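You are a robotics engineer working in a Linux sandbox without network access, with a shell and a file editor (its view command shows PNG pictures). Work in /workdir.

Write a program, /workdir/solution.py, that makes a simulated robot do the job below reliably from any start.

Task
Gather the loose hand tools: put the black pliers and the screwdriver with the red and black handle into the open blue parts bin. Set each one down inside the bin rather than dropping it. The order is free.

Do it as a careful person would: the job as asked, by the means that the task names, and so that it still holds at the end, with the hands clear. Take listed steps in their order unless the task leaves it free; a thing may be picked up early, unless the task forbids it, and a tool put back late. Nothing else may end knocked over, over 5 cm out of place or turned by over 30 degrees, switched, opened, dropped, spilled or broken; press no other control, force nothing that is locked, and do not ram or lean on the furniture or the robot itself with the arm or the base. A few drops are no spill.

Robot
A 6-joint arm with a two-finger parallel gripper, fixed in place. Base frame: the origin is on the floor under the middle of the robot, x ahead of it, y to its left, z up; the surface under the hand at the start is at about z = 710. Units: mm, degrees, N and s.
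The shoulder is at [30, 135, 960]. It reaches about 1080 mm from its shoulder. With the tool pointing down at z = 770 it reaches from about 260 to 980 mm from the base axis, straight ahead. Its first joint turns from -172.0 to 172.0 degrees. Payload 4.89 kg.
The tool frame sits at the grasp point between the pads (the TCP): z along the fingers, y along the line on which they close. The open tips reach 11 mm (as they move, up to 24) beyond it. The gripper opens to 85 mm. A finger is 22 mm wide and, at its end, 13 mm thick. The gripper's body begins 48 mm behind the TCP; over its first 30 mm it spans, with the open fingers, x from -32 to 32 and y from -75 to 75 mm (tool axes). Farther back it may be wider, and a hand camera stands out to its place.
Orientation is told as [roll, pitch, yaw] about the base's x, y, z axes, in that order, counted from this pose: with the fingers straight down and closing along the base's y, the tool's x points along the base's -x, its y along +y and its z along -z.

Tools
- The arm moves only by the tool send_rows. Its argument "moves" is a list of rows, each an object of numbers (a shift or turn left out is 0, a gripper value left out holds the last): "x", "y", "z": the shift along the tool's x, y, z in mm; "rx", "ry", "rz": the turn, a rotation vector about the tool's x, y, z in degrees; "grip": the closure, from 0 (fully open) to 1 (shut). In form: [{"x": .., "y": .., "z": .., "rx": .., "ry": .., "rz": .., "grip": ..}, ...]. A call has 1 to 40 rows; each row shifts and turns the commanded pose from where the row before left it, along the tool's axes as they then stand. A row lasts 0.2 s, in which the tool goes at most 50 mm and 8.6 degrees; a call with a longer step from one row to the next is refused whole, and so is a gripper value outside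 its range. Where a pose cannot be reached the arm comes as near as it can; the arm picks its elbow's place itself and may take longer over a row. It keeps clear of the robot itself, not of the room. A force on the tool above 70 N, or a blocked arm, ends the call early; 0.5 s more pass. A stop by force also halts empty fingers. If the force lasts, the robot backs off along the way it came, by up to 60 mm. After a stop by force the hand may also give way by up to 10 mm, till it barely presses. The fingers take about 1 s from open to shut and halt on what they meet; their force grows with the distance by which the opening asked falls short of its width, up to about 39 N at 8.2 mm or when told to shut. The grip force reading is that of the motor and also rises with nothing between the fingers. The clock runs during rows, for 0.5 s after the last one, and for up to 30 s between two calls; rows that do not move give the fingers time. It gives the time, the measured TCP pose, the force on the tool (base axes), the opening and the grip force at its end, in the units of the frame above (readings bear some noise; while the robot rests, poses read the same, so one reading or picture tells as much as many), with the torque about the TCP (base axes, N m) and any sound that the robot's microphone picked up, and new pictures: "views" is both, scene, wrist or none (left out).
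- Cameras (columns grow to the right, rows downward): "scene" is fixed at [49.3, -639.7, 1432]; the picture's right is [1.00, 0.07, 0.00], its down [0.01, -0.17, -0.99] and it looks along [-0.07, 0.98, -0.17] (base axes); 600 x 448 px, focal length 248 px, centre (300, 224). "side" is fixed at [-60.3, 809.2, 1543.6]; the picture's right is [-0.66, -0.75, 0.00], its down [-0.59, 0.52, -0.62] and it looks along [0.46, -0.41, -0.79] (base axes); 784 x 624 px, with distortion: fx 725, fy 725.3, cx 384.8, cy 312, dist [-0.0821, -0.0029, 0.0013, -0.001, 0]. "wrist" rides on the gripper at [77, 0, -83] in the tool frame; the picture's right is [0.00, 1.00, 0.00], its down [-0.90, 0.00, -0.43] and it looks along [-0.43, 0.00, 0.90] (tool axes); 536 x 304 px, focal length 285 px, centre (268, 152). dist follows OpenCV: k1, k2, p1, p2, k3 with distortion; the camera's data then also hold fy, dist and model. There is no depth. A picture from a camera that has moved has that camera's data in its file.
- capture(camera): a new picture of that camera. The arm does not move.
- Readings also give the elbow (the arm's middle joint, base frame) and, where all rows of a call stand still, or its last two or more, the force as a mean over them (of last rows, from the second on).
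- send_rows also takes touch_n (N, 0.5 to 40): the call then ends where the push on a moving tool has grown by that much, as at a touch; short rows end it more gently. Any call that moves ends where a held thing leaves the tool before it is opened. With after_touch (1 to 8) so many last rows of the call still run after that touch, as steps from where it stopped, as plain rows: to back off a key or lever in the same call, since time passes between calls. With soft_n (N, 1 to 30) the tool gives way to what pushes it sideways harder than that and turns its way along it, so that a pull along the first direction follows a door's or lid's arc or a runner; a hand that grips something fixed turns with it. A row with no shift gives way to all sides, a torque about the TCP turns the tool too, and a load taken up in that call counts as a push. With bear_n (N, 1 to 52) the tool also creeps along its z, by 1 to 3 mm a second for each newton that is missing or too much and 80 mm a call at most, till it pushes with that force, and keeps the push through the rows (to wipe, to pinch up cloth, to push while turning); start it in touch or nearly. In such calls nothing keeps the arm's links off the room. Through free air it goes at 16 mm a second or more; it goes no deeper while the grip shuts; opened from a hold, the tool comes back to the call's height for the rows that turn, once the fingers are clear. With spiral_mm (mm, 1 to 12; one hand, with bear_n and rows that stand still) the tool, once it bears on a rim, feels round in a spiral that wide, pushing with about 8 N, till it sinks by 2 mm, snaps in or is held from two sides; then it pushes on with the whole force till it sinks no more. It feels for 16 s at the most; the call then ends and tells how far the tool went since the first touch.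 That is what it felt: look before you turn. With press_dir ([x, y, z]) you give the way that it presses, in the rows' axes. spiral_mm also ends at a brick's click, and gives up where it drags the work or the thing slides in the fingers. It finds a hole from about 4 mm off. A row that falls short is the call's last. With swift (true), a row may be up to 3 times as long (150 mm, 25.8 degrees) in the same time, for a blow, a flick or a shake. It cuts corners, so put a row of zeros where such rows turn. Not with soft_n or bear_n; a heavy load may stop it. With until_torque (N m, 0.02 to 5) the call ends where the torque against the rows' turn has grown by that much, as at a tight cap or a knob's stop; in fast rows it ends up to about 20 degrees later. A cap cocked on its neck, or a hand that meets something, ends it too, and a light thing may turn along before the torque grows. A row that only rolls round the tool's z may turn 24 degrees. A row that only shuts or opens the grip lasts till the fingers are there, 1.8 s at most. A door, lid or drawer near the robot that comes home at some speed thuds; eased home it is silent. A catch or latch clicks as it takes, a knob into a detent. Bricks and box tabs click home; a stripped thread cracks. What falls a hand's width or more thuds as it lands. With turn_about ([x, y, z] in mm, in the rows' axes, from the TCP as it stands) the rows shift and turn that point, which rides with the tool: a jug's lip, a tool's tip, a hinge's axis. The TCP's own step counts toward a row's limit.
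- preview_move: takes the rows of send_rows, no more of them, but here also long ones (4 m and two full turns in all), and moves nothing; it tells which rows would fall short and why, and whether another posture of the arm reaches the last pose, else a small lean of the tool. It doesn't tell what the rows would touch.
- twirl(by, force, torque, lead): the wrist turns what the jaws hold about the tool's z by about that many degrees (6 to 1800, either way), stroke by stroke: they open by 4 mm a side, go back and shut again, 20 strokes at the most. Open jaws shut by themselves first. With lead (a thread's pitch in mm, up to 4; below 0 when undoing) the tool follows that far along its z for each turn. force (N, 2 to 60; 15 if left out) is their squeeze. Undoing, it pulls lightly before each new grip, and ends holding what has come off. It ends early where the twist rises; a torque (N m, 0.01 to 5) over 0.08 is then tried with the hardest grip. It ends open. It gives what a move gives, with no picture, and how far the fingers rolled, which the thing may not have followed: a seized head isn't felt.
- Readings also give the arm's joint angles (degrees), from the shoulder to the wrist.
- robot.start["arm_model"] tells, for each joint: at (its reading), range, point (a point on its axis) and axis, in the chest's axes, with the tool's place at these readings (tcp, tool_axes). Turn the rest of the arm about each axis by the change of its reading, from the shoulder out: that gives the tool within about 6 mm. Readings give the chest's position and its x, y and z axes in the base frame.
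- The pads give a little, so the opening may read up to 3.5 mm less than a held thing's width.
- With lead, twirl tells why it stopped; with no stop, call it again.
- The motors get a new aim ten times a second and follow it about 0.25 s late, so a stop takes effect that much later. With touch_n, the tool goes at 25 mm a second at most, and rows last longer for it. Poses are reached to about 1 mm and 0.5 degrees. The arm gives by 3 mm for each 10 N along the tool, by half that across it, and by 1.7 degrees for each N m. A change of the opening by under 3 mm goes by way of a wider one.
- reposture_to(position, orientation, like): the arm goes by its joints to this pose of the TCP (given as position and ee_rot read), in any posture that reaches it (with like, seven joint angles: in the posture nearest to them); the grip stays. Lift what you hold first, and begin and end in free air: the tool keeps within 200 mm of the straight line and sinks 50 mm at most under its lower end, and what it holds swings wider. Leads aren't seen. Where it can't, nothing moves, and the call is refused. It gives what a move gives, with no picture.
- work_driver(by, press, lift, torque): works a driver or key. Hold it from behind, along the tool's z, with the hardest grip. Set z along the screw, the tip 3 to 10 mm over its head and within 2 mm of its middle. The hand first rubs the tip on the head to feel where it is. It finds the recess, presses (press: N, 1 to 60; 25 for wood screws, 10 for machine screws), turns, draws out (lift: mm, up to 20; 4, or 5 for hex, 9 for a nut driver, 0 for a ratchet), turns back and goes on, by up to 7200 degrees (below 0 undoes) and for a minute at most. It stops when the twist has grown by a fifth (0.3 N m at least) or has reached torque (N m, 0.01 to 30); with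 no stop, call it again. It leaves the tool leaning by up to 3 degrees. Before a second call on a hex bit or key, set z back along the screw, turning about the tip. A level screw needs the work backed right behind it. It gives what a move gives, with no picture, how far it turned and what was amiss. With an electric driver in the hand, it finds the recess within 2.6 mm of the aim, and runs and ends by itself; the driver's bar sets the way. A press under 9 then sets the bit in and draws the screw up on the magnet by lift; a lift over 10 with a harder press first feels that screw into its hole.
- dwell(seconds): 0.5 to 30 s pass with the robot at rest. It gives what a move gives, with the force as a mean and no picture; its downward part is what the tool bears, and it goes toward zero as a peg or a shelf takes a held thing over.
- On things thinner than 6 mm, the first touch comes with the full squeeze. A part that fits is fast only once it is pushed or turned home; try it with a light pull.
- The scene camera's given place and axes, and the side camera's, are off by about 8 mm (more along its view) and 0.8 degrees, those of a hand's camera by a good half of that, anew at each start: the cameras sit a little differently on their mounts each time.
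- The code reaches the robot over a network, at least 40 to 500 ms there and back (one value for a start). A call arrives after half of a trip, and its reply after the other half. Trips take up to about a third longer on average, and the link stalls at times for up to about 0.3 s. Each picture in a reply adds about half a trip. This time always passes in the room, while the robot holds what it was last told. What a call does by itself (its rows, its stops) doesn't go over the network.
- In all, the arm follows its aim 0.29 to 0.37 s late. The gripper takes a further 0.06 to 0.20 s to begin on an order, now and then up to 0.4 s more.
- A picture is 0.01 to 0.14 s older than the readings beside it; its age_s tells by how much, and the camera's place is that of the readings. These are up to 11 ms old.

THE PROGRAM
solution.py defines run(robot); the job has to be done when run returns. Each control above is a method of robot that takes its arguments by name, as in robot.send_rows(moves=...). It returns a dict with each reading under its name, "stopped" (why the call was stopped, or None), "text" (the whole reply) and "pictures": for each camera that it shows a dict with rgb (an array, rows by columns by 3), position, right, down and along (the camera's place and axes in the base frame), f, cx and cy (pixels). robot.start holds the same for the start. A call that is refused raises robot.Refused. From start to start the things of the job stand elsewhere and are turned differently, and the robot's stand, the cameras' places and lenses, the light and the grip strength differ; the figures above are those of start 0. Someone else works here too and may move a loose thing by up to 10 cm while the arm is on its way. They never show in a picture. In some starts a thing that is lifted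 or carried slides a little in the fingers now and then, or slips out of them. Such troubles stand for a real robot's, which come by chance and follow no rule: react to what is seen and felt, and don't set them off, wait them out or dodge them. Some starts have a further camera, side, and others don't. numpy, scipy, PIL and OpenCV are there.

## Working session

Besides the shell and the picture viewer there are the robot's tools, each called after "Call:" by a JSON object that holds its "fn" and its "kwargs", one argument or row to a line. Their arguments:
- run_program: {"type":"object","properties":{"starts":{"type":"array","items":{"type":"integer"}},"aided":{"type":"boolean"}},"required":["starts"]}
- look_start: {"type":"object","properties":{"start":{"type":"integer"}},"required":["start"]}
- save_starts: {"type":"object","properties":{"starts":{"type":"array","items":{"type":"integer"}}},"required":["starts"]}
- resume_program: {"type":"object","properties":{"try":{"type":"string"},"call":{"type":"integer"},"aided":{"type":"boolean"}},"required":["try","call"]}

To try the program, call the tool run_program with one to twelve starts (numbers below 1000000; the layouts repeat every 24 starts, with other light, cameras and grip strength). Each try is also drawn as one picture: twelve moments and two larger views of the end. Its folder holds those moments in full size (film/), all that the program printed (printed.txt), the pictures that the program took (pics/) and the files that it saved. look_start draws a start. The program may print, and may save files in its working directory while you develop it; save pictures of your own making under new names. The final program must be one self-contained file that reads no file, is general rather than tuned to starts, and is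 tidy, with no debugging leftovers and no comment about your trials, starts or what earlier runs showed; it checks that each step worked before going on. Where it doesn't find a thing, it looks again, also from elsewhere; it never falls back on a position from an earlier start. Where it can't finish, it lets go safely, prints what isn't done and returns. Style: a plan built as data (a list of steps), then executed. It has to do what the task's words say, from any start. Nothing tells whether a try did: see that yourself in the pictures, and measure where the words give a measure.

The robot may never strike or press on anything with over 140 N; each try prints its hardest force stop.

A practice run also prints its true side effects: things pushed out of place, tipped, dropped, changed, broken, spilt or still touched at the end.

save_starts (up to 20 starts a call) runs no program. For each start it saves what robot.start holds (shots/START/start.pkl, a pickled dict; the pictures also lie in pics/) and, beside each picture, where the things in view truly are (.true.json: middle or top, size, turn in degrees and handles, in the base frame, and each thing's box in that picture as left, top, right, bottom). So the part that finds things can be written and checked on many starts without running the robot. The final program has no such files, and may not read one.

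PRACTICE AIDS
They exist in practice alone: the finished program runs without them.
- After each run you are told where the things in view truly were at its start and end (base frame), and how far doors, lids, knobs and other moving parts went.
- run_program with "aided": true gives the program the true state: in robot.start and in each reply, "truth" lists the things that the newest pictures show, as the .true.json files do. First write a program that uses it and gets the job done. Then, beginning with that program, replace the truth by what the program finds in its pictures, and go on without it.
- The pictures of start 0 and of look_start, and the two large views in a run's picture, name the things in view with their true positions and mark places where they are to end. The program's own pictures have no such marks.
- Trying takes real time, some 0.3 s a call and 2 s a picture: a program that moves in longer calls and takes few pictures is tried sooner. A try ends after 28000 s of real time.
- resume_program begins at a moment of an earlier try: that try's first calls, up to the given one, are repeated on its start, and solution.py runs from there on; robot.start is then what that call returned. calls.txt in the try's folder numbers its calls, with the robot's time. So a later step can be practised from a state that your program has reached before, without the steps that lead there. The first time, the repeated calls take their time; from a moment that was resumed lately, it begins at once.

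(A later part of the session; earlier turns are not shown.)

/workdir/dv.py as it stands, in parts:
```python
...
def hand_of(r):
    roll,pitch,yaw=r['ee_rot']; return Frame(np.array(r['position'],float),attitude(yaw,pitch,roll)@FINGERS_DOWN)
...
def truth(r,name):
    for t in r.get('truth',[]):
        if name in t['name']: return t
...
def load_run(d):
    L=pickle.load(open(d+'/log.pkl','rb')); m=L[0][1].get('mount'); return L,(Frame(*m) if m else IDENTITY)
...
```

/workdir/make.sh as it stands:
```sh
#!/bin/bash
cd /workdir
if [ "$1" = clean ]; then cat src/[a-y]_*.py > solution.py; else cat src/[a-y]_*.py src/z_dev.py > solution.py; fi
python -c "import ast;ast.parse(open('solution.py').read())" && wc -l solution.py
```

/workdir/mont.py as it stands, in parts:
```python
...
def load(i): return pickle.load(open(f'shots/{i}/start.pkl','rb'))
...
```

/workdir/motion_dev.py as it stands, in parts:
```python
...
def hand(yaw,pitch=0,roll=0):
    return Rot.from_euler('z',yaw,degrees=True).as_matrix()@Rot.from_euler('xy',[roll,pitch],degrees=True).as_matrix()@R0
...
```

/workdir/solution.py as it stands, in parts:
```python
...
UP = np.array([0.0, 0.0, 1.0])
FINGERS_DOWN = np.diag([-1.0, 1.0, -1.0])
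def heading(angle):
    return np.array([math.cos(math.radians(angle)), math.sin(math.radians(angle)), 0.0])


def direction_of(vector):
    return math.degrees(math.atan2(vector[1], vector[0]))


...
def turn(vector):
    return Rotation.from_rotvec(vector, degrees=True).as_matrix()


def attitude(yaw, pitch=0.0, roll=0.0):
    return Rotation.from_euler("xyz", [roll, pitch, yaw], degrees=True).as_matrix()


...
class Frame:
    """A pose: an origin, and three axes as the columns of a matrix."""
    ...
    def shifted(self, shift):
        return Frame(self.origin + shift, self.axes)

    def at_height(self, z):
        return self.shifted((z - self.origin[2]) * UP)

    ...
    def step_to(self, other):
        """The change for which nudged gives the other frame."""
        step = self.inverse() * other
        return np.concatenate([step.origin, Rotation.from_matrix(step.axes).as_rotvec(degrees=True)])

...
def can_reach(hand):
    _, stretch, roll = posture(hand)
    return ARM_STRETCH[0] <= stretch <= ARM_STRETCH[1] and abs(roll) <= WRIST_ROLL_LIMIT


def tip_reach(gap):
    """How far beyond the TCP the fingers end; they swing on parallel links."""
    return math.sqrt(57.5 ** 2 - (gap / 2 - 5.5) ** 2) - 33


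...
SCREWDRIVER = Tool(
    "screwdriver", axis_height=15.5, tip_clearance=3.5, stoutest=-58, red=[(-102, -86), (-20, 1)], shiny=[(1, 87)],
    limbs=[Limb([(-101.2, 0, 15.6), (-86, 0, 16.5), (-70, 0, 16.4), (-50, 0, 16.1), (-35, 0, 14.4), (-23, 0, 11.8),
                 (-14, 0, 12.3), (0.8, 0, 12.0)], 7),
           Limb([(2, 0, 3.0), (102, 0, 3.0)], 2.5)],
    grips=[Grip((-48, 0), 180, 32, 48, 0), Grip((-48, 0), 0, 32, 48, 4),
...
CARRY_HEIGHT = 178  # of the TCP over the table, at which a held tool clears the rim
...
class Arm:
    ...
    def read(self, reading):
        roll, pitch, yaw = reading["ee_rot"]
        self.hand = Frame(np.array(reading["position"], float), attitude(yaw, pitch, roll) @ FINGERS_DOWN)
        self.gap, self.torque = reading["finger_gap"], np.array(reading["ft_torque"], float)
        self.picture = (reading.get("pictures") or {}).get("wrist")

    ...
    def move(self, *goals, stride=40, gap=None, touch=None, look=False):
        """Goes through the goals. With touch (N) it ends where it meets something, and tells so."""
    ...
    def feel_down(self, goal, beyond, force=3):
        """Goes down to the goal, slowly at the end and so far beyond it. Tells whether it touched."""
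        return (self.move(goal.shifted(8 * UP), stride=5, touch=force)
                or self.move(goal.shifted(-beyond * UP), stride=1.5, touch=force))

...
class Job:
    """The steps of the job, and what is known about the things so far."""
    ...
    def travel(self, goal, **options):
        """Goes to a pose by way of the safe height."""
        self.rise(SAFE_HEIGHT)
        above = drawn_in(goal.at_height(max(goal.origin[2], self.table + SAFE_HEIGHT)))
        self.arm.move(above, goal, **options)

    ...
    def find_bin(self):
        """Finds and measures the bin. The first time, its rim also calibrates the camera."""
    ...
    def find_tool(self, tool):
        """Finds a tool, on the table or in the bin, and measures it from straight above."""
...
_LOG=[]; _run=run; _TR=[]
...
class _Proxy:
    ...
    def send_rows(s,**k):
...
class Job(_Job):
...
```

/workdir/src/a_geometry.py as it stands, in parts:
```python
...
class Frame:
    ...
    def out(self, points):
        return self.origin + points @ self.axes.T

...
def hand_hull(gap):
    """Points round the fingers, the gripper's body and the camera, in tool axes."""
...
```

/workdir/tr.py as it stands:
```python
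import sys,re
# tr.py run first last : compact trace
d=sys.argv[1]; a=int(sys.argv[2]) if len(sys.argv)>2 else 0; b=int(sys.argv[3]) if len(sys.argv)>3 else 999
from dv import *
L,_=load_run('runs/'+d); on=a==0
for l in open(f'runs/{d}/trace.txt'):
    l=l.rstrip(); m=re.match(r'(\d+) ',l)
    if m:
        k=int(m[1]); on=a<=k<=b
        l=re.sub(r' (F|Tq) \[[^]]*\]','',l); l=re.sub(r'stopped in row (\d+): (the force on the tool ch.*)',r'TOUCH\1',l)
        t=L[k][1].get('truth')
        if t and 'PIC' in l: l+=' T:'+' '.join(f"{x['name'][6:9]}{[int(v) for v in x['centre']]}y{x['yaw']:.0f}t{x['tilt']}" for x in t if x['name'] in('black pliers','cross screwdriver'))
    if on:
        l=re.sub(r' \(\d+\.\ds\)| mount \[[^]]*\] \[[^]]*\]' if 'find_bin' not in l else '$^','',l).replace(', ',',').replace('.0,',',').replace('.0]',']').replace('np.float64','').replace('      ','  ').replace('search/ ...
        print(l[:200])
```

View /workdir/v/m.png

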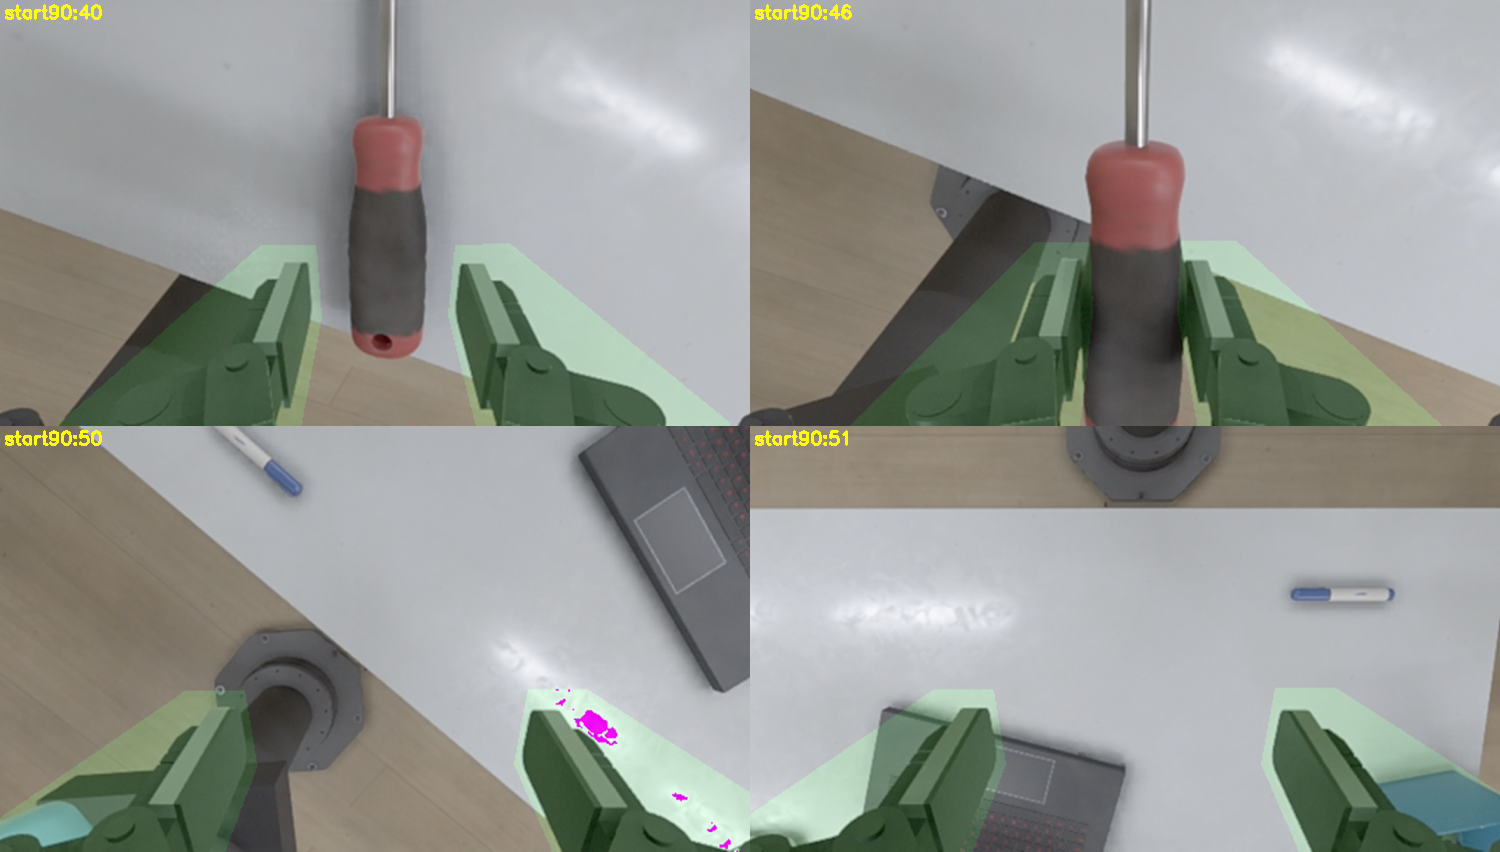

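```bash
cd /workdir && python tr.py 020_start87 673 677 | cut -c1-210 | grep -v 'sup 0\.[0-4]'; python - <<'E'
from dv import *
L,m=load_run('runs/020_start87')
for k in (675,676,677):
    h=hand_of(L[k][1]); P=h.out(hand_hull(85)); print(k,L[k][0],'lowest',P[P[:,2].argmin()],L[k][1]['elbow'])
import json
for f in sorted(glob.glob('shots/*/pics/*scene*.true.json'))[:3]:
    d=json.load(open(f)); print([t for t in (d if isinstance(d,list) else sum([v for v in d.values() if isinstance(v,list)],[])) if 'lid' in t['name'] and 'lap' in t['name']])
E
grep -n -e INJECT -e RECOVER -e best_stroke runs/020_start87/trace.txt | sed 's/<run_path>.//' | cut -c1-100 | uniq -f1 -c | head -50
```

```text
673 find_tool/look 5355.2 err [3.2,15.1,-3.9] [10.1,436,1171] [0,16.9,169.6] gap 85.3 0.1 j -81.1 PIC T:pli[192,781,741]y-118t66 scr[182,836,756]y26t108
  spot_tool pl [149,772] -105 sp 27 sc 0.41;  [140,817] 125 sp 27 sc 0.41;  [206,844] -100 sp 9 sc 0.38;
  fit_tool pl [199.8,811.6,772.4] [-17.1,-43.2,-93.1] sp 4.4 sup 0.58 inhand [2.2,-403.7,-415.9] [-38.8,-38.9,111.7]
674 find_tool/look 5372.6 err [8.4,-2.3,-0] [501.3,504,1171.9] [0,17.2,125.4] gap 85.3 0.2 j -81.6 PIC T:pli[192,781,741]y-118t66 scr[182,836,756]y26t108
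  spot_tool pl [380,762] 120 sp 0 sc 0.30;  [350,837] -75 sp 0 sc 0.24;  [719,642] -130 sp 9 sc 0.23;
675 find_tool/look 5376.4 err [8.8,-4.4,0.9] [582.4,592.4,1155.3] [-15.2,13.6,120.5] gap 85.3 0.0 j -80.2 PIC T:pli[192,781,741]y-118t66 scr[182,836,756]y26t108
  spot_tool pl [1239,818] 40 sp 0 sc 0.49;  [1251,830] -115 sp 0 sc 0.42;  [1167,740] 30 sp 9 sc 0.38;
  fit_tool pl [1195.2,785.4,760.4] [-1.4,29.3,28.4] sp -21.0 sup 0.67 inhand [-47.8,-494.5,-567.3] [16.2,44,-83.3]
  fit_tool pl [1235.1,808.8,730.2] [-11.4,1.9,-125.4] sp -16.8 sup 0.58 inhand [-40.8,-531.4,-607.8] [-29.8,-6.6,113]
  fit_tool pl [1219.8,806.4,746.6] [-3.4,19.1,-111.1] sp -23.4 sup 0.55 inhand [-39.2,-522.1,-587.4] [-24,14.2,120.6]
  fit_tool pl [1201.9,795.9,758.2] [1.9,29.2,-103.4] sp -23.9 sup 0.52 inhand [-41.8,-505,-571] [-20.8,26.2,123.7]
676 find_tool/look 5390.0 err [8.6,-13,-1.1] [888,617.2,1007.9] [-44.9,39.7,141.5] gap 85.3 0.2 j -132.5 PIC T:pli[192,781,741]y-118t66 scr[182,836,756]y26t108
  spot_tool pl [1211,895] 60 sp 0 sc 0.52;  [1226,862] -120 sp 0 sc 0.40;  [1187,829] 55 sp 18 sc 0.38;
  fit_tool pl [1189.7,867.6,738.2] [-0.3,2.6,63.6] sp 6.7 sup 0.50 inhand [110.5,-89.2,-454.2] [48.5,38.3,-76]
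677 find_tool/look 5399.9 err [0.3,1.3,-3.6] [325.7,338.6,1167.2] [-0.2,16.8,124.7] gap 85.3 0.0 j -81.2 PIC T:pli[192,781,741]y-118t66 scr[182,836,756]y26t108
  spot_tool pl [613,348] -45 sp 18 sc 0.31;  [652,345] 130 sp 0 sc 0.29;  [-74,132] -20 sp 18 sc 0.27;
675 find_tool/search/look_at/travel lowest [ 536.3  570.8 1128.2] [236.8, 177.6, 1302.3]
676 find_tool/look_at/travel lowest [885.2 579.1 964.7] [385.5, 213.4, 1129.9]
677 find_tool/search/look_at/travel lowest [ 276.   313.  1153.3] [14.5, -33.8, 1380.5]
[]
[]
[]
      1 50:RECOVER Slip: it slipped out of the fingers
      1 90:INJECT pliers lean True
      1 91:RECOVER Slip: injected
      1 234:RECOVER Setback: it is no longer where it was seen
      5 564:RECOVER Setback: it is not to be seen
      1 2006:RECOVER Setback: it is no longer where it was seen
      1 2344:RECOVER Setback: it is not to be seen
      1 2444:RECOVER Setback: it is no longer where it was seen
      2 2778:RECOVER Setback: it is not to be seen
      2 3147:RECOVER Slip: it slipped out of the fingers
      1 3228:INJECT screwdriver marker True
      1 3229:RECOVER Slip: injected
      2 3256:RECOVER Setback: the fingers did not come down beside it
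      1 3308:      best_stroke [147.8, 502.7, 765.6] [0.0, 0.0, 15.9] [-28.9, -8.2, 0.0] (0.0s)
      1 3348:RECOVER Setback: the fingers did not come down beside it
      1 3371:      best_stroke [141.6, 501.0, 765.6] [0.0, 0.0, 17.4] [-28.6, -9.0, 0.0] (0.0s)
      1 3419:INJECT screwdriver wall True
      1 3420:RECOVER Slip: injected
      1 3450:      best_stroke [256.4, 677.2, 765.5] [0.0, -20.0, 95.2] [2.6, -29.0, -5.1] (0.0s)
      1 3486:      best_stroke [256.8, 674.7, 766.0] [0.0, -15.0, 96.4] [3.3, -29.3, -3.9] (0.0s)
      1 3522:      best_stroke [257.5, 675.4, 765.5] [0.0, -20.0, 96.4] [3.3, -28.9, -5.1] (0.0s)
      1 3568:RECOVER Setback: the fingers did not close on it
      1 3600:      best_stroke [251.0, 677.0, 766.0] [-7.6, -13.0, 115.1] [-3.0, -29.3, -3.9] (0.0s)
      1 3659:INJECT screwdriver lean True
      1 3660:RECOVER Slip: injected
      1 3712:RECOVER Setback: the fingers did not come down beside it
      1 3827:RECOVER Slip: it slipped out of the fingers
      4 3876:RECOVER Setback: the hand has no way to take it
     12 4348:RECOVER Setback: it is not to be seen
```

```bash
cd /workdir && sed -n 3250,3620p runs/020_start87/trace.txt | grep -E '^[0-9]+ (choose_grasp/roll|reach_for [0-9.]+ .*Tq.*[0-9] *$)|best_stroke|RECOVER|INJECT' | sed -E 's/choose_grasp.//; s/err \[[^]]*\]//; s/ gap.* j [-0-9.]+//; s/stopped in row ([0-9]+).*/T\1/' | cut -c1-170; python - <<'E'
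from dv import *
L,m=load_run('runs/020_start87'); last=None
for k,(tag,r) in enumerate(L):
    if 490<k<640 and 'find_tool' in tag:
        t=truth(r,'screw'); mk=truth(r,'marker')
        if t and str(t)!=last: print(k,t['centre'],t['yaw'],t['tilt'],mk and (mk['centre'],mk['yaw'])); last=str(t)
E
```

```text
389 reach_for 3220.3  [141.0, 504.0, 785.0] [0.0, -4.9, 105.9] F [-1.1, 0.2, 0.0] Tq [-0.04, -0.02, 0.04]   
391 reach_for 3224.6  [141.8, 504.1, 748.4] [-0.4, -4.9, 105.9] F [-0.6, 0.8, 7.6] Tq [0.01, -0.22, -0.05]   
RECOVER <run_path>.Setback: the fingers did not come down beside it
397 reach_for 3253.4  [145.4, 489.5, 783.8] [-0.1, 0.1, 105.8] F [-0.9, 0.8, 0.4] Tq [0.02, 0.0, 0.0]   
399 reach_for 3257.9  [145.5, 489.7, 747.8] [-0.5, -0.2, 105.8] F [-0.9, 1.7, 7.4] Tq [0.17, -0.18, 0.06]   
RECOVER <run_path>.Setback: the fingers did not come down beside it
      best_stroke [147.8, 502.7, 765.6] [0.0, 0.0, 15.9] [-28.9, -8.2, 0.0] (0.0s)
403 roll/travel 3278.0  [149.4, 501.7, 888.8] [0.1, 0.0, 15.7] F [0.0, -0.2, -0.6] Tq [0.02, 0.0, -0.02]   
404 roll/feel_down 3284.0  [146.3, 502.4, 772.9] [0.1, 0.0, 15.7] F [0.1, 0.0, -0.5] Tq [0.05, 0.0, 0.0]   
405 roll/feel_down 3286.8  [148.6, 502.2, 763.7] [0.1, 0.1, 15.7] F [0.4, -0.1, 0.1] Tq [0.02, 0.05, 0.0]  T9
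406 roll 3288.4  [148.6, 502.3, 763.7] [0.1, 0.1, 15.7] F [-0.1, 0.2, 2.7] Tq [-0.01, 0.02, 0.03]   
407 roll 3290.7  [136.7, 498.6, 764.1] [0.3, -0.2, 15.7] F [-0.4, -0.9, 4.2] Tq [0.01, 0.03, 0.03]  T7
412 reach_for 3320.0  [139.4, 488.6, 782.7] [0.3, 0.3, 107.7] F [-0.2, 0.1, 0.1] Tq [-0.02, 0.05, 0.0]   
414 reach_for 3324.3  [138.7, 488.4, 745.4] [0.1, 0.2, 107.6] F [-0.3, -0.9, 3.9] Tq [0.09, -0.1, -0.05]   
RECOVER <run_path>.Setback: the fingers did not come down beside it
      best_stroke [141.6, 501.0, 765.6] [0.0, 0.0, 17.4] [-28.6, -9.0, 0.0] (0.0s)
418 roll/travel 3345.4  [141.9, 500.6, 889.2] [-0.4, 0.6, 17.2] F [-0.5, 0.2, 0.0] Tq [-0.01, 0.03, -0.01]   
419 roll/feel_down 3351.5  [141.7, 500.1, 771.4] [-0.4, 0.6, 17.2] F [0.1, 0.6, -1.2] Tq [-0.01, -0.03, -0.01]   
420 roll/feel_down 3354.2  [142.0, 499.2, 763.8] [-0.4, 0.6, 17.2] F [0.0, 0.0, 1.3] Tq [0.03, -0.02, -0.01]  T9
421 roll 3355.7  [142.1, 499.3, 763.7] [-0.4, 0.5, 17.2] F [0.5, 0.7, 1.9] Tq [0.04, -0.01, 0.03]   
422 roll 3357.2  [139.8, 499.4, 764.4] [-0.2, 0.3, 17.1] F [0.2, 0.4, 3.8] Tq [0.04, 0.02, 0.0]  T3
427 reach_for 3382.9  [138.9, 490.0, 784.7] [-0.1, 0.0, 109.8] F [-0.4, -0.4, 0.0] Tq [-0.03, -0.02, 0.04]   
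INJECT screwdriver wall True
RECOVER <run_path>.Slip: injected
      best_stroke [256.4, 677.2, 765.5] [0.0, -20.0, 95.2] [2.6, -29.0, -5.1] (0.0s)
444 roll/travel 3457.9  [256.2, 676.6, 891.6] [0.0, -19.7, 95.1] F [0.0, 0.5, 0.5] Tq [0.01, -0.05, 0.03]   
445 roll/feel_down 3464.1  [256.2, 678.2, 771.9] [0.0, -19.7, 95.1] F [0.6, -0.7, 0.2] Tq [0.01, 0.01, 0.0]   
446 roll/feel_down 3466.2  [256.4, 678.9, 766.3] [0.0, -19.6, 95.1] F [0.3, -0.5, 0.7] Tq [-0.03, 0.0, 0.05]  T6
447 roll 3467.8  [256.7, 677.8, 766.3] [0.1, -19.7, 95.1] F [-1.4, -0.4, 2.9] Tq [0.0, 0.12, 0.01]   
448 roll 3471.1  [259.6, 648.8, 759.5] [0.0, -19.7, 95.1] F [0.5, 0.0, 0.4] Tq [-0.02, 0.02, -0.01]   
      best_stroke [256.8, 674.7, 766.0] [0.0, -15.0, 96.4] [3.3, -29.3, -3.9] (0.0s)
451 roll/travel 3495.9  [256.4, 674.8, 886.2] [-0.1, -14.7, 96.6] F [0.7, -0.2, 0.5] Tq [0.02, -0.01, -0.01]   
452 roll/feel_down 3501.8  [257.4, 674.5, 773.7] [-0.1, -14.7, 96.6] F [-0.2, -0.1, -0.2] Tq [0.0, 0.0, -0.01]   
453 roll/feel_down 3504.3  [257.4, 674.4, 764.5] [-0.1, -14.7, 96.6] F [0.1, -0.1, 0.4] Tq [0.01, -0.03, -0.02]  T8
454 roll 3505.8  [256.7, 674.2, 764.2] [-0.1, -14.7, 96.5] F [0.3, -0.5, 2.6] Tq [0.0, 0.05, -0.04]   
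455 roll 3507.9  [258.5, 661.2, 765.8] [0.0, -15.2, 96.6] F [0.3, -0.6, 3.5] Tq [0.09, 0.04, 0.02]  T6
      best_stroke [257.5, 675.4, 765.5] [0.0, -20.0, 96.4] [3.3, -28.9, -5.1] (0.0s)
458 roll/travel 3532.1  [259.9, 673.9, 884.9] [0.3, -19.5, 96.1] F [0.0, -0.5, 0.0] Tq [0.03, 0.0, -0.01]   
459 roll/feel_down 3538.1  [258.0, 674.1, 772.9] [0.3, -19.6, 96.1] F [0.5, 0.2, 0.4] Tq [-0.01, 0.03, -0.02]   
460 roll/feel_down 3540.4  [257.2, 674.4, 765.7] [0.3, -19.5, 96.0] F [0.0, -0.7, 0.6] Tq [0.02, 0.02, 0.02]  T7
461 roll 3541.9  [257.4, 674.4, 765.6] [0.4, -19.6, 96.1] F [-2.3, -0.4, 4.3] Tq [-0.05, 0.11, 0.02]   
462 roll 3545.3  [260.6, 645.9, 758.6] [-0.1, -19.6, 96.2] F [-0.6, 0.4, -0.3] Tq [0.02, -0.01, 0.0]   
467 reach_for 3575.7  [296.3, 665.7, 795.1] [-19.2, -30.3, 160.3] F [-0.6, -0.3, 0.2] Tq [0.0, 0.0, -0.01]   
RECOVER <run_path>.Setback: the fingers did not close on it
      best_stroke [251.0, 677.0, 766.0] [-7.6, -13.0, 115.1] [-3.0, -29.3, -3.9] (0.0s)
476 roll/travel 3615.5  [253.5, 675.3, 891.2] [-7.5, -12.7, 114.8] F [0.6, -0.2, -0.6] Tq [0.0, 0.0, -0.02]   
477 roll/feel_down 3621.7  [251.7, 678.4, 772.8] [-7.5, -12.7, 114.8] F [0.3, 0.3, -0.4] Tq [-0.02, 0.0, -0.03]   
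478 roll/feel_down 3624.3  [251.9, 678.4, 764.9] [-7.5, -12.7, 114.8] F [-0.2, -0.5, -0.4] Tq [-0.01, -0.03, -0.04]  T9
479 roll 3625.9  [251.9, 678.4, 764.8] [-7.5, -12.7, 114.8] F [-0.6, -0.3, 2.9] Tq [-0.03, -0.02, 0.02]   
480 roll 3627.8  [250.2, 671.0, 764.9] [-7.5, -12.9, 114.8] F [-0.8, 0.5, 3.5] Tq [0.04, 0.02, -0.03]  T5
497 [195.0, 808.0, 764.0] 13.0 30 ([171.0, 522.0, 719.0], -51.0)
507 [195.0, 810.0, 763.0] 14.0 30 ([171.0, 522.0, 719.0], -51.0)
541 [182.0, 836.0, 756.0] 26.0 108 ([171.0, 522.0, 719.0], -51.0)
```

```bash
cd /workdir && cat > exp1.py <<'E'

def _run(robot):
    job=Job(robot); job.find_bin(); job.find_tool(SCREWDRIVER); arm=job.arm; n=0
    for lean,lead,press,dz,stroke in [(0,7,3,0,30),(10,0,3,0,34),(10,0,5,0,34),(15,7,3,0,34),(15,7,5,0,34),(15,7,3,1,34),(20,7,3,0,34),(20,11,3,0,34),(25,14,3,0,34),(10,0,0,0,34),(15,7,0,0,34),(20,9,0,0,34)]:
        pose=job.sighting[0]; t0=[x for x in _LOG[-1][1]['truth'] if 'screw' in x['name']][0]
        centre,across=pose.frame.out(pose.tool.stoutest),heading(pose.frame.yaw+90)
        way=across*np.sign(across@(np.array([420,480,0])-centre))
        tilt=turn(lean*np.cross(UP,way))
        for yaw in (180,0):
            start=Frame(centre+tilt@((15.5+tip_reach(0))*UP-lead*way),tilt@attitude(direction_of(way)+yaw)@FINGERS_DOWN)
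            if can_reach(start): break
        job.travel(start.at_height(job.table+CARRY_HEIGHT),gap=1); arm.feel_down(start,8); z=arm.hand.origin[2]-start.origin[2]
        if press:
            arm.move(arm.aim.shifted(-press*UP)); f0=_LOG[-1][1]['contact_force']
            arm.move(arm.aim.shifted(stroke/2*(way+(tilt@way if dz else way))),stride=3)
        else:
            g=arm.aim.shifted(stroke*way); d=arm.aim.step_to(g)/20; f0=None
            arm.read(robot.send_rows(moves=[dict(x=d[0],y=d[1],z=d[2])]*20,bear_n=10)); arm.aim=arm.hand
        f1=_LOG[-1][1]['contact_force']; z1=arm.hand.origin[2]-start.origin[2]
        job.hints[SCREWDRIVER]=pose.frame.origin; job.find_tool(SCREWDRIVER); p2=job.sighting[0]
        t1=[x for x in _LOG[-1][1]['truth'] if 'screw' in x['name']][0]
        print(lean,lead,press,dz,'moved %.1f'%((p2.frame.out(pose.tool.stoutest)-centre)@way),'z %.1f %.1f'%(z,z1),f0,f1,'tilt',t0['tilt'],t1['tilt'])
E
./make.sh && cat exp1.py >> solution.py
```

```text
1386 solution.py
```

Call:
{"fn": "run_program", "kwargs": {
  "starts": [86],
  "aided": true
}}

```text
start 86: the program ran to its end; ended at 373 s after 91 calls; force stops 0; side effects: none; picture: runs/021_start86/film.png
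truly, at the start (base frame, mm): black pliers middle [642.0, 641.0, 717.0], turned -120.0 degrees; parts bin top [303.0, 732.0, 714.0], turned -16.0 degrees; cross screwdriver middle [408.0, 474.0, 725.0], turned 6.0 degrees; marker pen middle [163.0, 516.0, 719.0], turned -45.0 degrees; parts bin middle [303.0, 732.0, 772.0], turned -16.0 degrees
truly, at the end (base frame, mm): black pliers middle [642.0, 641.0, 717.0], turned -120.0 degrees; parts bin top [298.0, 766.0, 714.0], turned -14.0 degrees; cross screwdriver middle [406.0, 490.0, 726.0], turned 9.0 degrees; pliers handle middle [654.0, 625.0, 717.0], turned to -0.0 degrees (shut 0.0, open 30.0); parts bin middle [298.0, 766.0, 772.0], turned -14.0 degrees; laptop charging plug middle [698.0, 581.0, 722.0], turned 117.0 degrees; blue circuit board middle [686.0, 598.0, 714.0], turned 31.0 degrees; marker pen middle [163.0, 516.0, 719.0], turned -45.0 degrees; space bar middle [714.0, 411.0, 731.0], slid to -0.0 (shut 0.0, open 2.0); black laptop middle [753.0, 396.0, 720.0], turned -60.0 degrees; laptop charging cord middle [729.0, 672.0, 716.0]
truly, parts that move: pliers handle turns from 0 (shut) to 30 (open) degrees: -0 at the start, -0 to -0 on the way, -0 at the end; orange box lid turns from 0 (shut) to 120 (open) degrees: 2 at the start, 2 to 2 on the way, 2 at the end; space bar slides from 0 (shut) to 2 (open) mm: -0 at the start, -0 to -0 on the way, -0 at the end
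0 7 3 0 moved 12.1 z -1.0 3.0 [-3.2, 0.0, 7.0] [-3.0, -2.7, 15.7] tilt 0 43
10 0 3 0 moved 12.3 z 3.2 0.5 [-4.4, -1.2, 7.5] [0.9, -0.6, -0.2] tilt 43 0
10 0 5 0 moved 12.3 z -0.7 -4.9 [-3.2, -3.0, 11.4] [0.9, -0.9, 2.4] tilt 0 43
15 7 3 0 moved 17.5 z 3.1 0.3 [-1.5, -2.0, 7.0] [-0.2, 0.5, 4.1] tilt 43 22
15 7 5 0 moved 18.1 z 0.8 -1.1 [-2.5, 1.7, 10.5] [-0.5, 0.5, 8.3] tilt 22 43
15 7 3 1 moved 12.3 z 2.9 -4.1 [-0.1, -0.4, 5.4] [-0.8, 0.7, -0.1] tilt 43 0
20 7 3 0 moved 21.9 z -0.7 -2.1 [-2.1, 0.3, 7.6] [1.2, -1.0, 2.0] tilt 0 79
20 11 3 0 moved 9.7 z 2.3 -0.2 [-1.9, -0.1, 8.9] [0.5, -0.5, 0.3] tilt 79 43
25 14 3 0 moved 17.9 z 2.8 -1.0 [-0.6, -0.4, 6.1] [-0.2, 0.1, -0.6] tilt 43 22
10 0 0 0 moved 17.8 z 0.6 -2.7 None [-2.2, 1.6, 6.5] tilt 22 43
15 7 0 0 moved 18.1 z 2.7 -5.3 None [-1.4, -3.4, 8.1] tilt 43 22
20 9 0 0 moved 18.5 z 0.7 -3.1 None [-4.4, 2.2, 11.9] tilt 22 43
```

```bash
cd /workdir && ls && cat make.sh && wc -l src/* && cat src/d_job.py
```

```text
binfit0.py
cal.py
cal2.py
dv.py
ed.py
ev.py
exp1.py
fault.py
fault2.py
make.sh
meas.py
mont.py
motion_dev.py
mounts.pkl
mounts0.pkl
old_experiment.py
pics
resumed.py
runs
shots
show.py
solution.py
src
src_bak_1050
start0
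t1.py
t10.py
t11.py
t12.py
t13.py
t14.py
t15.py
t16.py
t17.py
t18.py
t2.py
t3.py
t4.py
t5.pkl
t5.py
t6.py
t7.py
t8.py
t9.py
tab.py
tr.py
v
x0.pkl
#!/bin/bash
cd /workdir
if [ "$1" = clean ]; then cat src/[a-y]_*.py > solution.py; else cat src/[a-y]_*.py src/z_dev.py > solution.py; fi
python -c "import ast;ast.parse(open('solution.py').read())" && wc -l solution.py
  372 src/a_geometry.py
  296 src/b_vision.py
  213 src/c_planning.py
  459 src/d_job.py
   46 src/z_dev.py
 1386 total
# ------------------------------------------------------------------ motion

class Arm:
    """Moves the hand to poses in the base frame and keeps the newest readings."""

    STILL = [{"x": 0.0}] * 2  # rows in which the arm catches up with its aim

    def __init__(self, robot):
        self.robot = robot
        self.read(robot.start)
        self.aim = self.hand

    def read(self, reading):
        roll, pitch, yaw = reading["ee_rot"]
        self.hand = Frame(np.array(reading["position"], float), attitude(yaw, pitch, roll) @ FINGERS_DOWN)
        self.gap, self.torque = reading["finger_gap"], np.array(reading["ft_torque"], float)
        self.picture = (reading.get("pictures") or {}).get("wrist")

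    def send(self, rows, aim, **options):
        """Runs rows that lead to aim. Tells whether a touch that was asked for ended them."""
        try:
            reading = self.robot.send_rows(moves=rows, **options)
        except self.robot.Refused as refusal:
            raise Setback(f"a move was refused ({refusal})") from refusal
        self.read(reading)
        stop = reading["stopped"]
        touched = bool(stop) and "as much as was asked" in stop
        error = self.hand.origin - aim.origin
        if (stop and not touched) or not self.hand.is_near(aim.shifted(touched * error[2] * UP), 5, 2):
            self.aim = self.hand
        else:
            self.aim = aim.shifted(error * (0.4, 0.4, 1 if touched else 0.4))
        if stop and "held thing left" in stop:
            raise Slip("it slipped out of the fingers")
        if stop and not touched:
            raise Setback(f"the move was stopped ({stop})")
        return touched

    def move(self, *goals, stride=40, gap=None, touch=None, look=False):
        """Goes through the goals. With touch (N) it ends where it meets something, and tells so."""
        poses = [self.aim]
        for goal in goals:
            poses += way_between(poses[-1], goal, stride)
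        rows = [dict(zip(("x", "y", "z", "rx", "ry", "rz"), before.step_to(after).tolist()))
                for before, after in zip(poses, poses[1:])] + self.STILL
        if gap is not None:
            rows[0] = {**rows[0], "grip": 1 - gap / FULL_GAP}
        for first in range(0, len(rows), 40):
            options = {"touch_n": touch} if touch else {}
            if look and first + 40 >= len(rows):
                options["views"] = "wrist"
            if self.send(rows[first:first + 40], poses[min(first + 40, len(poses) - 1)], **options):
                return True
        if not look and not self.hand.is_near(poses[-1], 15, 5):
            raise Setback("the hand did not get where it was sent")
        return False

    def feel_down(self, goal, beyond, force=3):
        """Goes down to the goal, slowly at the end and so far beyond it. Tells whether it touched."""
        return (self.move(goal.shifted(8 * UP), stride=5, touch=force)
                or self.move(goal.shifted(-beyond * UP), stride=1.5, touch=force))

    def set_gap(self, gap):
        self.send([{"grip": 1 - min(gap / FULL_GAP, 1)}], self.aim)


# --------------------------------------------------------------------- job

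TOOLS = (PLIERS, SCREWDRIVER)
NOMINAL_TABLE = 710
ANY_TWIST = (0, 70, -70, 130, -150)
SEARCH_PLACES = [SHOULDER + radius * heading(azimuth) for radius in (420, 660, 900) for azimuth in (-45, 0, 45, 90)]
CALIBRATION_VIEWS = [  # distance, twists, tilt
    (280, (-150,), 17), (420, (-130,), -12), (270, (-70,), -14), (330, (0,), 12), (400, (70,), 0), (270, (140,), 17)]
LOCATING_VIEWS = [(300, (0, -70, -150), 0), (300, (70, 130), 0)]
SLANTING_VIEWS = [(300, (0, -70), 14), (300, (70, 0), -14), (300, (-70, -130), -14)]
BLAME = 3  # added to the cost of a grip point each time it fails


class Job:
    """The steps of the job, and what is known about the things so far."""

    def __init__(self, robot):
        self.arm = Arm(robot)
        self.mount = IDENTITY  # the wrist camera's true pose in its reported one
        self.calibrated = False
        self.table = NOMINAL_TABLE
        self.bin = None
        self.hints = {}  # where each tool was last known to be
        self.in_bin = {}  # the tools seen lying in the bin, in its frame
        self.fallen = set()  # the tools that have slipped out and not been set down since
        self.penalties = collections.defaultdict(float)  # for grip points that have failed
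        self.obstacle = None  # the direction in which a finger has landed on something beside the tool
        self.strokes_left = 6
        self.sighting = None  # the tool to be taken next, and the view that showed it
        self.grasp = None
        self.held = None  # the tool in the hand, in tool axes
        self.taken_from = None

    def is_stowed(self, tool):
        return tool in self.in_bin and tool not in self.fallen

    # -- moving and looking

    def rise(self, height):
        """Goes straight up, clear of the bin, and on to this height over the table."""
        hand = self.arm.aim
        levels = sorted({self.table + min(height, CARRY_HEIGHT), self.table + height})
        goals = [drawn_in(hand.at_height(level)) for level in levels if level > hand.origin[2] + 3]
        if goals:
            self.arm.move(*goals, stride=25)

    def travel(self, goal, **options):
        """Goes to a pose by way of the safe height."""
        self.rise(SAFE_HEIGHT)
        above = drawn_in(goal.at_height(max(goal.origin[2], self.table + SAFE_HEIGHT)))
        self.arm.move(above, goal, **options)

    def carry(self, goal, **options):
        """Goes to a pose so high that the held tool stays above the bin's rim on the way."""
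        start = self.arm.aim
        lowest = min(self.held.through(hand).hull()[:, 2].min() for hand in (start, *way_between(start, goal, 30)))
        sag = self.table + RIM[2] + 15 - lowest
        detour = [drawn_in(hand.shifted((sag + 5) * UP)) for hand in (start, goal) if sag > 0]
        self.arm.move(*detour, goal, stride=30, **options)

    def view(self):
        """What the wrist camera shows now."""
        if self.arm.picture is None:
            self.arm.move(look=True)
        return View(self.arm.picture, self.mount, self.arm.hand, self.arm.gap)

    def look_at(self, place, level, distance, twists=ANY_TWIST, tilt=0):
        """A view of a place so high over the table, or None if it is out of reach."""
        target = np.append(place[:2], self.table + level)
        goal = vantage(target, distance, twists, self.table + SAFE_HEIGHT, tilt)
        if goal is None:
            return None
        self.travel(goal, gap=None if self.held else FULL_GAP, look=True)
        view = self.view()
        if self.held:
            view.hide_tool(self.held.through(view.hand))
        return view

    def search(self, hint):
        """Views of the table: round the hint first, if there is one, then farther and farther off."""
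        middle = self.arm.hand.origin if hint is None else hint
        wide = sorted(SEARCH_PLACES, key=lambda place: np.linalg.norm((place - middle)[:2]))
        looks = [] if hint is None else [(hint, 400, ANY_TWIST), (hint, 520, ANY_TWIST[::-1])]
        for place, distance, twists in looks + [(place, 560, twists) for twists in ((0,), (80,)) for place in wide]:
            view = self.look_at(place, 0, distance, twists)
            if view is not None:
                yield view

    # -- the bin

    def find_bin(self):
        """Finds and measures the bin. The first time, its rim also calibrates the camera."""
        for view in self.search(None if self.bin is None else self.bin.origin):
            rough = spot_bin([view], self.table)
            if rough is None:
                continue
            views = [self.look_at(rough.origin, RIM[2], *way)
                     for way in (LOCATING_VIEWS if self.calibrated else CALIBRATION_VIEWS)]
            views = [view for view in views if view is not None]
            rough = spot_bin(views, self.table) if len(views) > 1 else None
            if rough is None:
                continue
            frame, mount, support = fit_bin(views, rough, self.mount, calibrate=not self.calibrated)
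            if support > 0.75:
                self.bin, self.mount, self.table, self.calibrated = frame, mount, frame.origin[2], True
                return
            raise Setback("the views of the bin do not agree")
        raise Setback("the bin is not to be seen")

    def follow_bin(self, view):
        """Measures the bin anew if the view shows enough of its rim. Tells whether it is still about where it was."""
        frame, _, support = fit_bin([view], self.bin, self.mount)
        overlap = bin_overlap([view], slack=150)
        if support > (0.8 if frame.is_near(self.bin, 4, 2) else 0.55) and overlap(frame) > 0.8:
            self.bin = frame
        return overlap(self.bin) > 0.85

    # -- the tools

    def identify(self, view, tool, least_merit):
        """The tool's pose in a view, or None. One that has fallen may lean on something."""
        if view.shows(view.project(self.bin.origin[None])).all() and not self.follow_bin(view):
            self.find_bin()
        best, found = least_merit, None
        for rough, score in spot_tool(view, tool, self.bin):
            if score > least_merit - 0.1:
                pose, support = fit_tool([view], rough, FROM_AFAR)
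                if tool in self.fallen and support < 0.75:
                    leaning, leaning_support = fit_leaning([view], rough)
                    if leaning_support > max(support + 0.12, 0.65):
                        pose, support = leaning, leaning_support
                if (score + support) / 2 > best:
                    best, found = (score + support) / 2, pose
        return found

    def find_tool(self, tool):
        """Finds a tool, on the table or in the bin, and measures it from straight above."""
        self.in_bin.pop(tool, None)
        for view in self.search(self.hints.get(tool)):
            pose = self.identify(view, tool, 0.44)
            if pose is None:
                continue
            place = self.bin.origin if over_bin(self.bin.into(pose.frame.origin)) else pose.frame.origin
            if np.linalg.norm(view.camera.into(place) - (0, -60, 400)) > 50:
                view = self.look_at(place, 0, 400)
            pose = view and self.identify(view, tool, 0.56)
            if pose is None:
                continue
            if pose.leans:
                views = [self.look_at(pose.frame.origin, FRONT_HEIGHT, *way) for way in SLANTING_VIEWS]
                pose, _ = fit_tool([view, *filter(None, views)], pose, LEANING, reaches=(10, 6, 4, 2.5, 2))
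            self.sighting, self.hints[tool] = (pose, view), place
            if lies_in_bin(pose.through(self.bin.inverse())):
                self.in_bin[tool] = pose.through(self.bin.inverse())
            return
        raise Setback("it is not to be seen")

    def look_again(self, pose, tolerance):
        """Measures a lying tool from close above, and checks that it has stayed put."""
        again, support = fit_tool([self.view()], pose, FROM_CLOSE_BY)
        if support < 0.5 or np.linalg.norm(pose.frame.step_to(again.frame)[[0, 1, 5]]) > tolerance:
            raise Setback("it is no longer where it was seen")
        return again

    def blame(self, reason):
        """Gives up this attempt, and makes its grip point a worse choice for the next."""
        self.penalties[self.grasp.grip.point] += BLAME
        raise Setback(reason)

    def choose_grasp(self, tool):
        """Chooses how to take the tool. Where there is no way, or only one that has failed, it is rolled first."""
        while True:
            pose, view = self.sighting
            self.grasp = best_grasp(pose, view, self.bin, self.penalties)
            stuck = self.grasp is None or self.penalties[self.grasp.grip.point] >= BLAME
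            stroke = stuck and self.strokes_left > 0 and best_stroke(pose, self.bin, self.obstacle)
            if not stroke:
                break
            self.roll(*stroke)
            self.find_tool(tool)
        if self.grasp is None:
            raise Setback("the hand has no way to take it")

    def roll(self, start, shift):
        """Sets the shut fingertips lightly on a tool and draws them sideways."""
        self.strokes_left, self.obstacle = self.strokes_left - 1, None
        self.penalties.clear()
        self.travel(start.at_height(self.table + CARRY_HEIGHT), gap=1)
        if self.arm.feel_down(start, 8) and self.arm.hand.origin[2] < start.origin[2] + 15:
            self.arm.move(self.arm.aim.shifted(-1.5 * UP))
            self.arm.move(self.arm.aim.shifted(shift), stride=3, touch=5)

    def reach_for(self, tool):
        """Sets the open fingers round the tool, at a height that they find by feeling for the ground."""
        (pose, _), grasp = self.sighting, self.grasp
        hover = (2 * tool.axis_height + 15) * UP
        tips_over_ground = grasp.hand.out(fingertips(grasp.grip.opening))[:, 2].min() + tool.axis_height

        goal = pose.frame * grasp.hand
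        self.travel(goal.at_height(self.table + CARRY_HEIGHT), gap=grasp.grip.opening)
        if self.arm.move(goal.shifted(hover), stride=5, touch=3, look=True):
            self.blame("something is in the hand's way")
        pose = self.look_again(pose, 12)

        goal = pose.frame * grasp.hand
        self.arm.move(goal.shifted(hover), stride=5)
        if self.arm.feel_down(goal.shifted(-tips_over_ground * UP), 10):
            height = self.arm.hand.origin[2] + max(tips_over_ground, 1)
            if height > goal.origin[2] + tool.axis_height / 2 + 3:
                self.arm.move(self.arm.aim.shifted(-2.5 * UP))  # a light push tells which finger has landed
                self.obstacle = np.cross(UP, self.arm.torque)
                self.blame("the fingers did not come down beside it")
            goal = goal.at_height(height)
        self.arm.move(goal, stride=3, look=True)
        self.look_again(pose, 6)

    def pick_up(self, tool):
        """Closes the fingers on the tool and lifts it clear of the bin."""
        grip = self.grasp.grip
        self.arm.set_gap(0)
        if abs(self.arm.gap - grip.width) > 7:
            self.arm.set_gap(grip.opening)
            self.blame("the fingers did not close on it")
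        self.held, self.obstacle, hand = self.grasp.held, None, self.arm.aim
        self.in_bin.pop(tool, None)
        outline = hand.out(np.concatenate([self.held.hull(), hand_hull(grip.width)]))
        self.taken_from = hand.shifted(self.bin.axes @ shift_off_walls(self.bin.into(outline)))
        self.arm.move(self.taken_from.shifted(12 * UP), self.taken_from.at_height(self.table + CARRY_HEIGHT),
                      stride=15, look=True)
        self.measure_held(self.view())

    def is_holding(self):
        return self.held is not None and self.arm.gap > 0.3 * self.grasp.grip.width

    def measure_held(self, view):
        """Finds how the tool now lies in the fingers; it may have slid, or swung about the pinch."""
        if not self.is_holding():
            raise Slip("it slipped out of the fingers")
        pinch, fits = np.append(self.grasp.grip.point, 0), []
        for pitch in (0, 12, -12, 25, -25, 40, -40):
            swung = self.grasp.held.frame * Frame(pinch, attitude(0, pitch)) * IDENTITY.shifted(-pinch)
            pose, support = fit_tool([view], replace(self.held, frame=view.hand * swung), IN_THE_HAND, pinch)
            fits.append((support - 0.003 * abs(pitch), pose))
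            if support > 0.75:
                break
        merit, pose = max(fits, key=lambda fit: fit[0])
        if merit < 0.35:
            self.blame("it does not lie in the fingers as it should")
        self.held = pose.through(view.hand.inverse())

    def choose_placement(self):
        waiting = [tool for tool in TOOLS[TOOLS.index(self.held.tool) + 1:] if tool not in self.in_bin]
        later = [placements(ToolPose(tool, hand_on(tool, grip).inverse()), grip.width, self.bin)
                 for tool in waiting for grip in tool.grips[:2]]
        choice = best_placement(placements(self.held, self.arm.gap, self.bin), self.bin.inverse() * self.arm.hand,
                                self.in_bin.values(), later)
        if choice is None:
            self.blame("it does not fit into the bin as it is held")
        return choice

    def line_up(self):
        """Carries the tool over the bin, looks at both, and gives the hand's pose at the floor."""
        checked = False
        for _ in range(6):
            goal = self.bin * self.choose_placement().hand
            entry = goal.at_height(self.table + CARRY_HEIGHT)
            if checked and self.arm.hand.is_near(entry, 30, 30):
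                self.arm.move(entry, stride=10)
                return goal
            self.carry(entry, look=True)
            view = self.view()
            self.measure_held(view)
            view.hide_tool(self.held.through(view.hand))
            checked = self.follow_bin(view)
            if not checked:
                self.find_bin()
        raise Setback("the hand could not be lined up with the bin")

    def rests_in_bin(self):
        """Whether the held tool is down between the bin's walls, with blue floor round it."""
        view = self.view()
        self.measure_held(view)
        pose = self.held.through(view.hand)
        view.hide_tool(pose)
        grid = np.array([(x, y, 0) for x in range(-80, 81, 5) for y in range(-40, 41, 5)])
        beside = view.project(pose.frame.out(grid))
        blue = view.sample(view.blueness, beside[view.shows(beside)]) > BLUE
        return lies_in_bin(pose.through(self.bin.inverse())) and blue.sum() > 0.4 * len(blue)

    def set_down(self, tool):
        """Lowers the held tool into the bin until it rests there, and lets go."""
        for _ in range(4):
            goal = self.line_up()
            touched = self.arm.feel_down(goal, 25)
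            if touched and self.arm.hand.origin[2] < goal.origin[2] + 17 and self.rests_in_bin():
                self.hints[tool] = self.bin.origin
                self.fallen.discard(tool)
                self.let_go()
                return
            self.find_bin()
        raise Setback("it did not come to rest on the bin's floor")

    def let_go(self):
        self.arm.set_gap(self.arm.gap + RELEASE)
        self.held = None
        self.rise(SAFE_HEIGHT)

    def put_back(self, on_anything):
        """Lays the held tool down where it was taken or, if something is in the way there, farther from the bin.

        With on_anything it stays on whatever it comes to rest on.
        """
        away = heading(direction_of(self.taken_from.origin - self.bin.origin))
        for distance in (0, 30, 60):
            place = self.taken_from.shifted(distance * away)
            self.travel(place.at_height(self.table + CARRY_HEIGHT))
            touched = self.arm.feel_down(place, 25, force=8)
            if touched and (on_anything or self.arm.hand.origin[2] < place.origin[2] + 20):
                self.hints[self.held.tool] = place.origin
                self.let_go()
                return

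    def recover(self):
        """Frees the hand after a setback and takes it up, clear of the things."""
        for last_chance in (False, False, True):
            if self.held and not self.is_holding():
                self.fallen.add(self.held.tool)
                self.penalties[self.grasp.grip.point] += 0.5
                self.hints[self.held.tool], self.held = self.arm.hand.origin, None
            try:
                self.rise(CARRY_HEIGHT)
                if self.held is None:
                    return
                self.put_back(on_anything=last_chance)
            except Setback as setback:
                print(f"While freeing the hand: {setback}.")


# -------------------------------------------------------------------- plan

PATIENCE = 16  # the weight of the setbacks after which a stage is given up


@dataclass(frozen=True)
class Stage:
    """Steps that are run in order, and begun again after a setback, until the goal holds."""

    goal: str
    holds: object
    steps: list


def build_plan(job):
    def stow(tool, goal):
        steps = [job.find_tool, job.choose_grasp, job.reach_for, job.pick_up, job.set_down, job.find_tool]
        return Stage(goal, lambda: job.is_stowed(tool), [functools.partial(step, tool) for step in steps])

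    return [
        Stage("find the bin", lambda: job.bin is not None, [job.find_bin]),
        stow(PLIERS, "put the pair of pliers into the bin"),
        stow(SCREWDRIVER, "put the screwdriver into the bin"),
        stow(PLIERS, "see that the pair of pliers is still in the bin"),
    ]


def carry_out(stage, job):
    patience = PATIENCE
    while patience > 0:
        try:
            for step in stage.steps:
                step()
                if stage.holds():
                    return True
            raise Setback("it is not where it was put")
        except Setback as setback:
            print(f"Trying to {stage.goal}: {setback}.")
            patience -= setback.weight
            job.recover()
    return False


def run(robot):
    job = Job(robot)
    for stage in build_plan(job):
        if (not carry_out(stage, job) and job.bin is None) or job.held:
            break
    for tool in TOOLS:
        if job.is_stowed(tool):
            print(f"Done: {tool.name} set down in the bin.")
        elif tool in job.in_bin:
            print(f"Not done: {tool.name} fell into the bin and could not be taken up again to be set down.")
        else:
            print(f"Not done: {tool.name} not in the bin.")
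```

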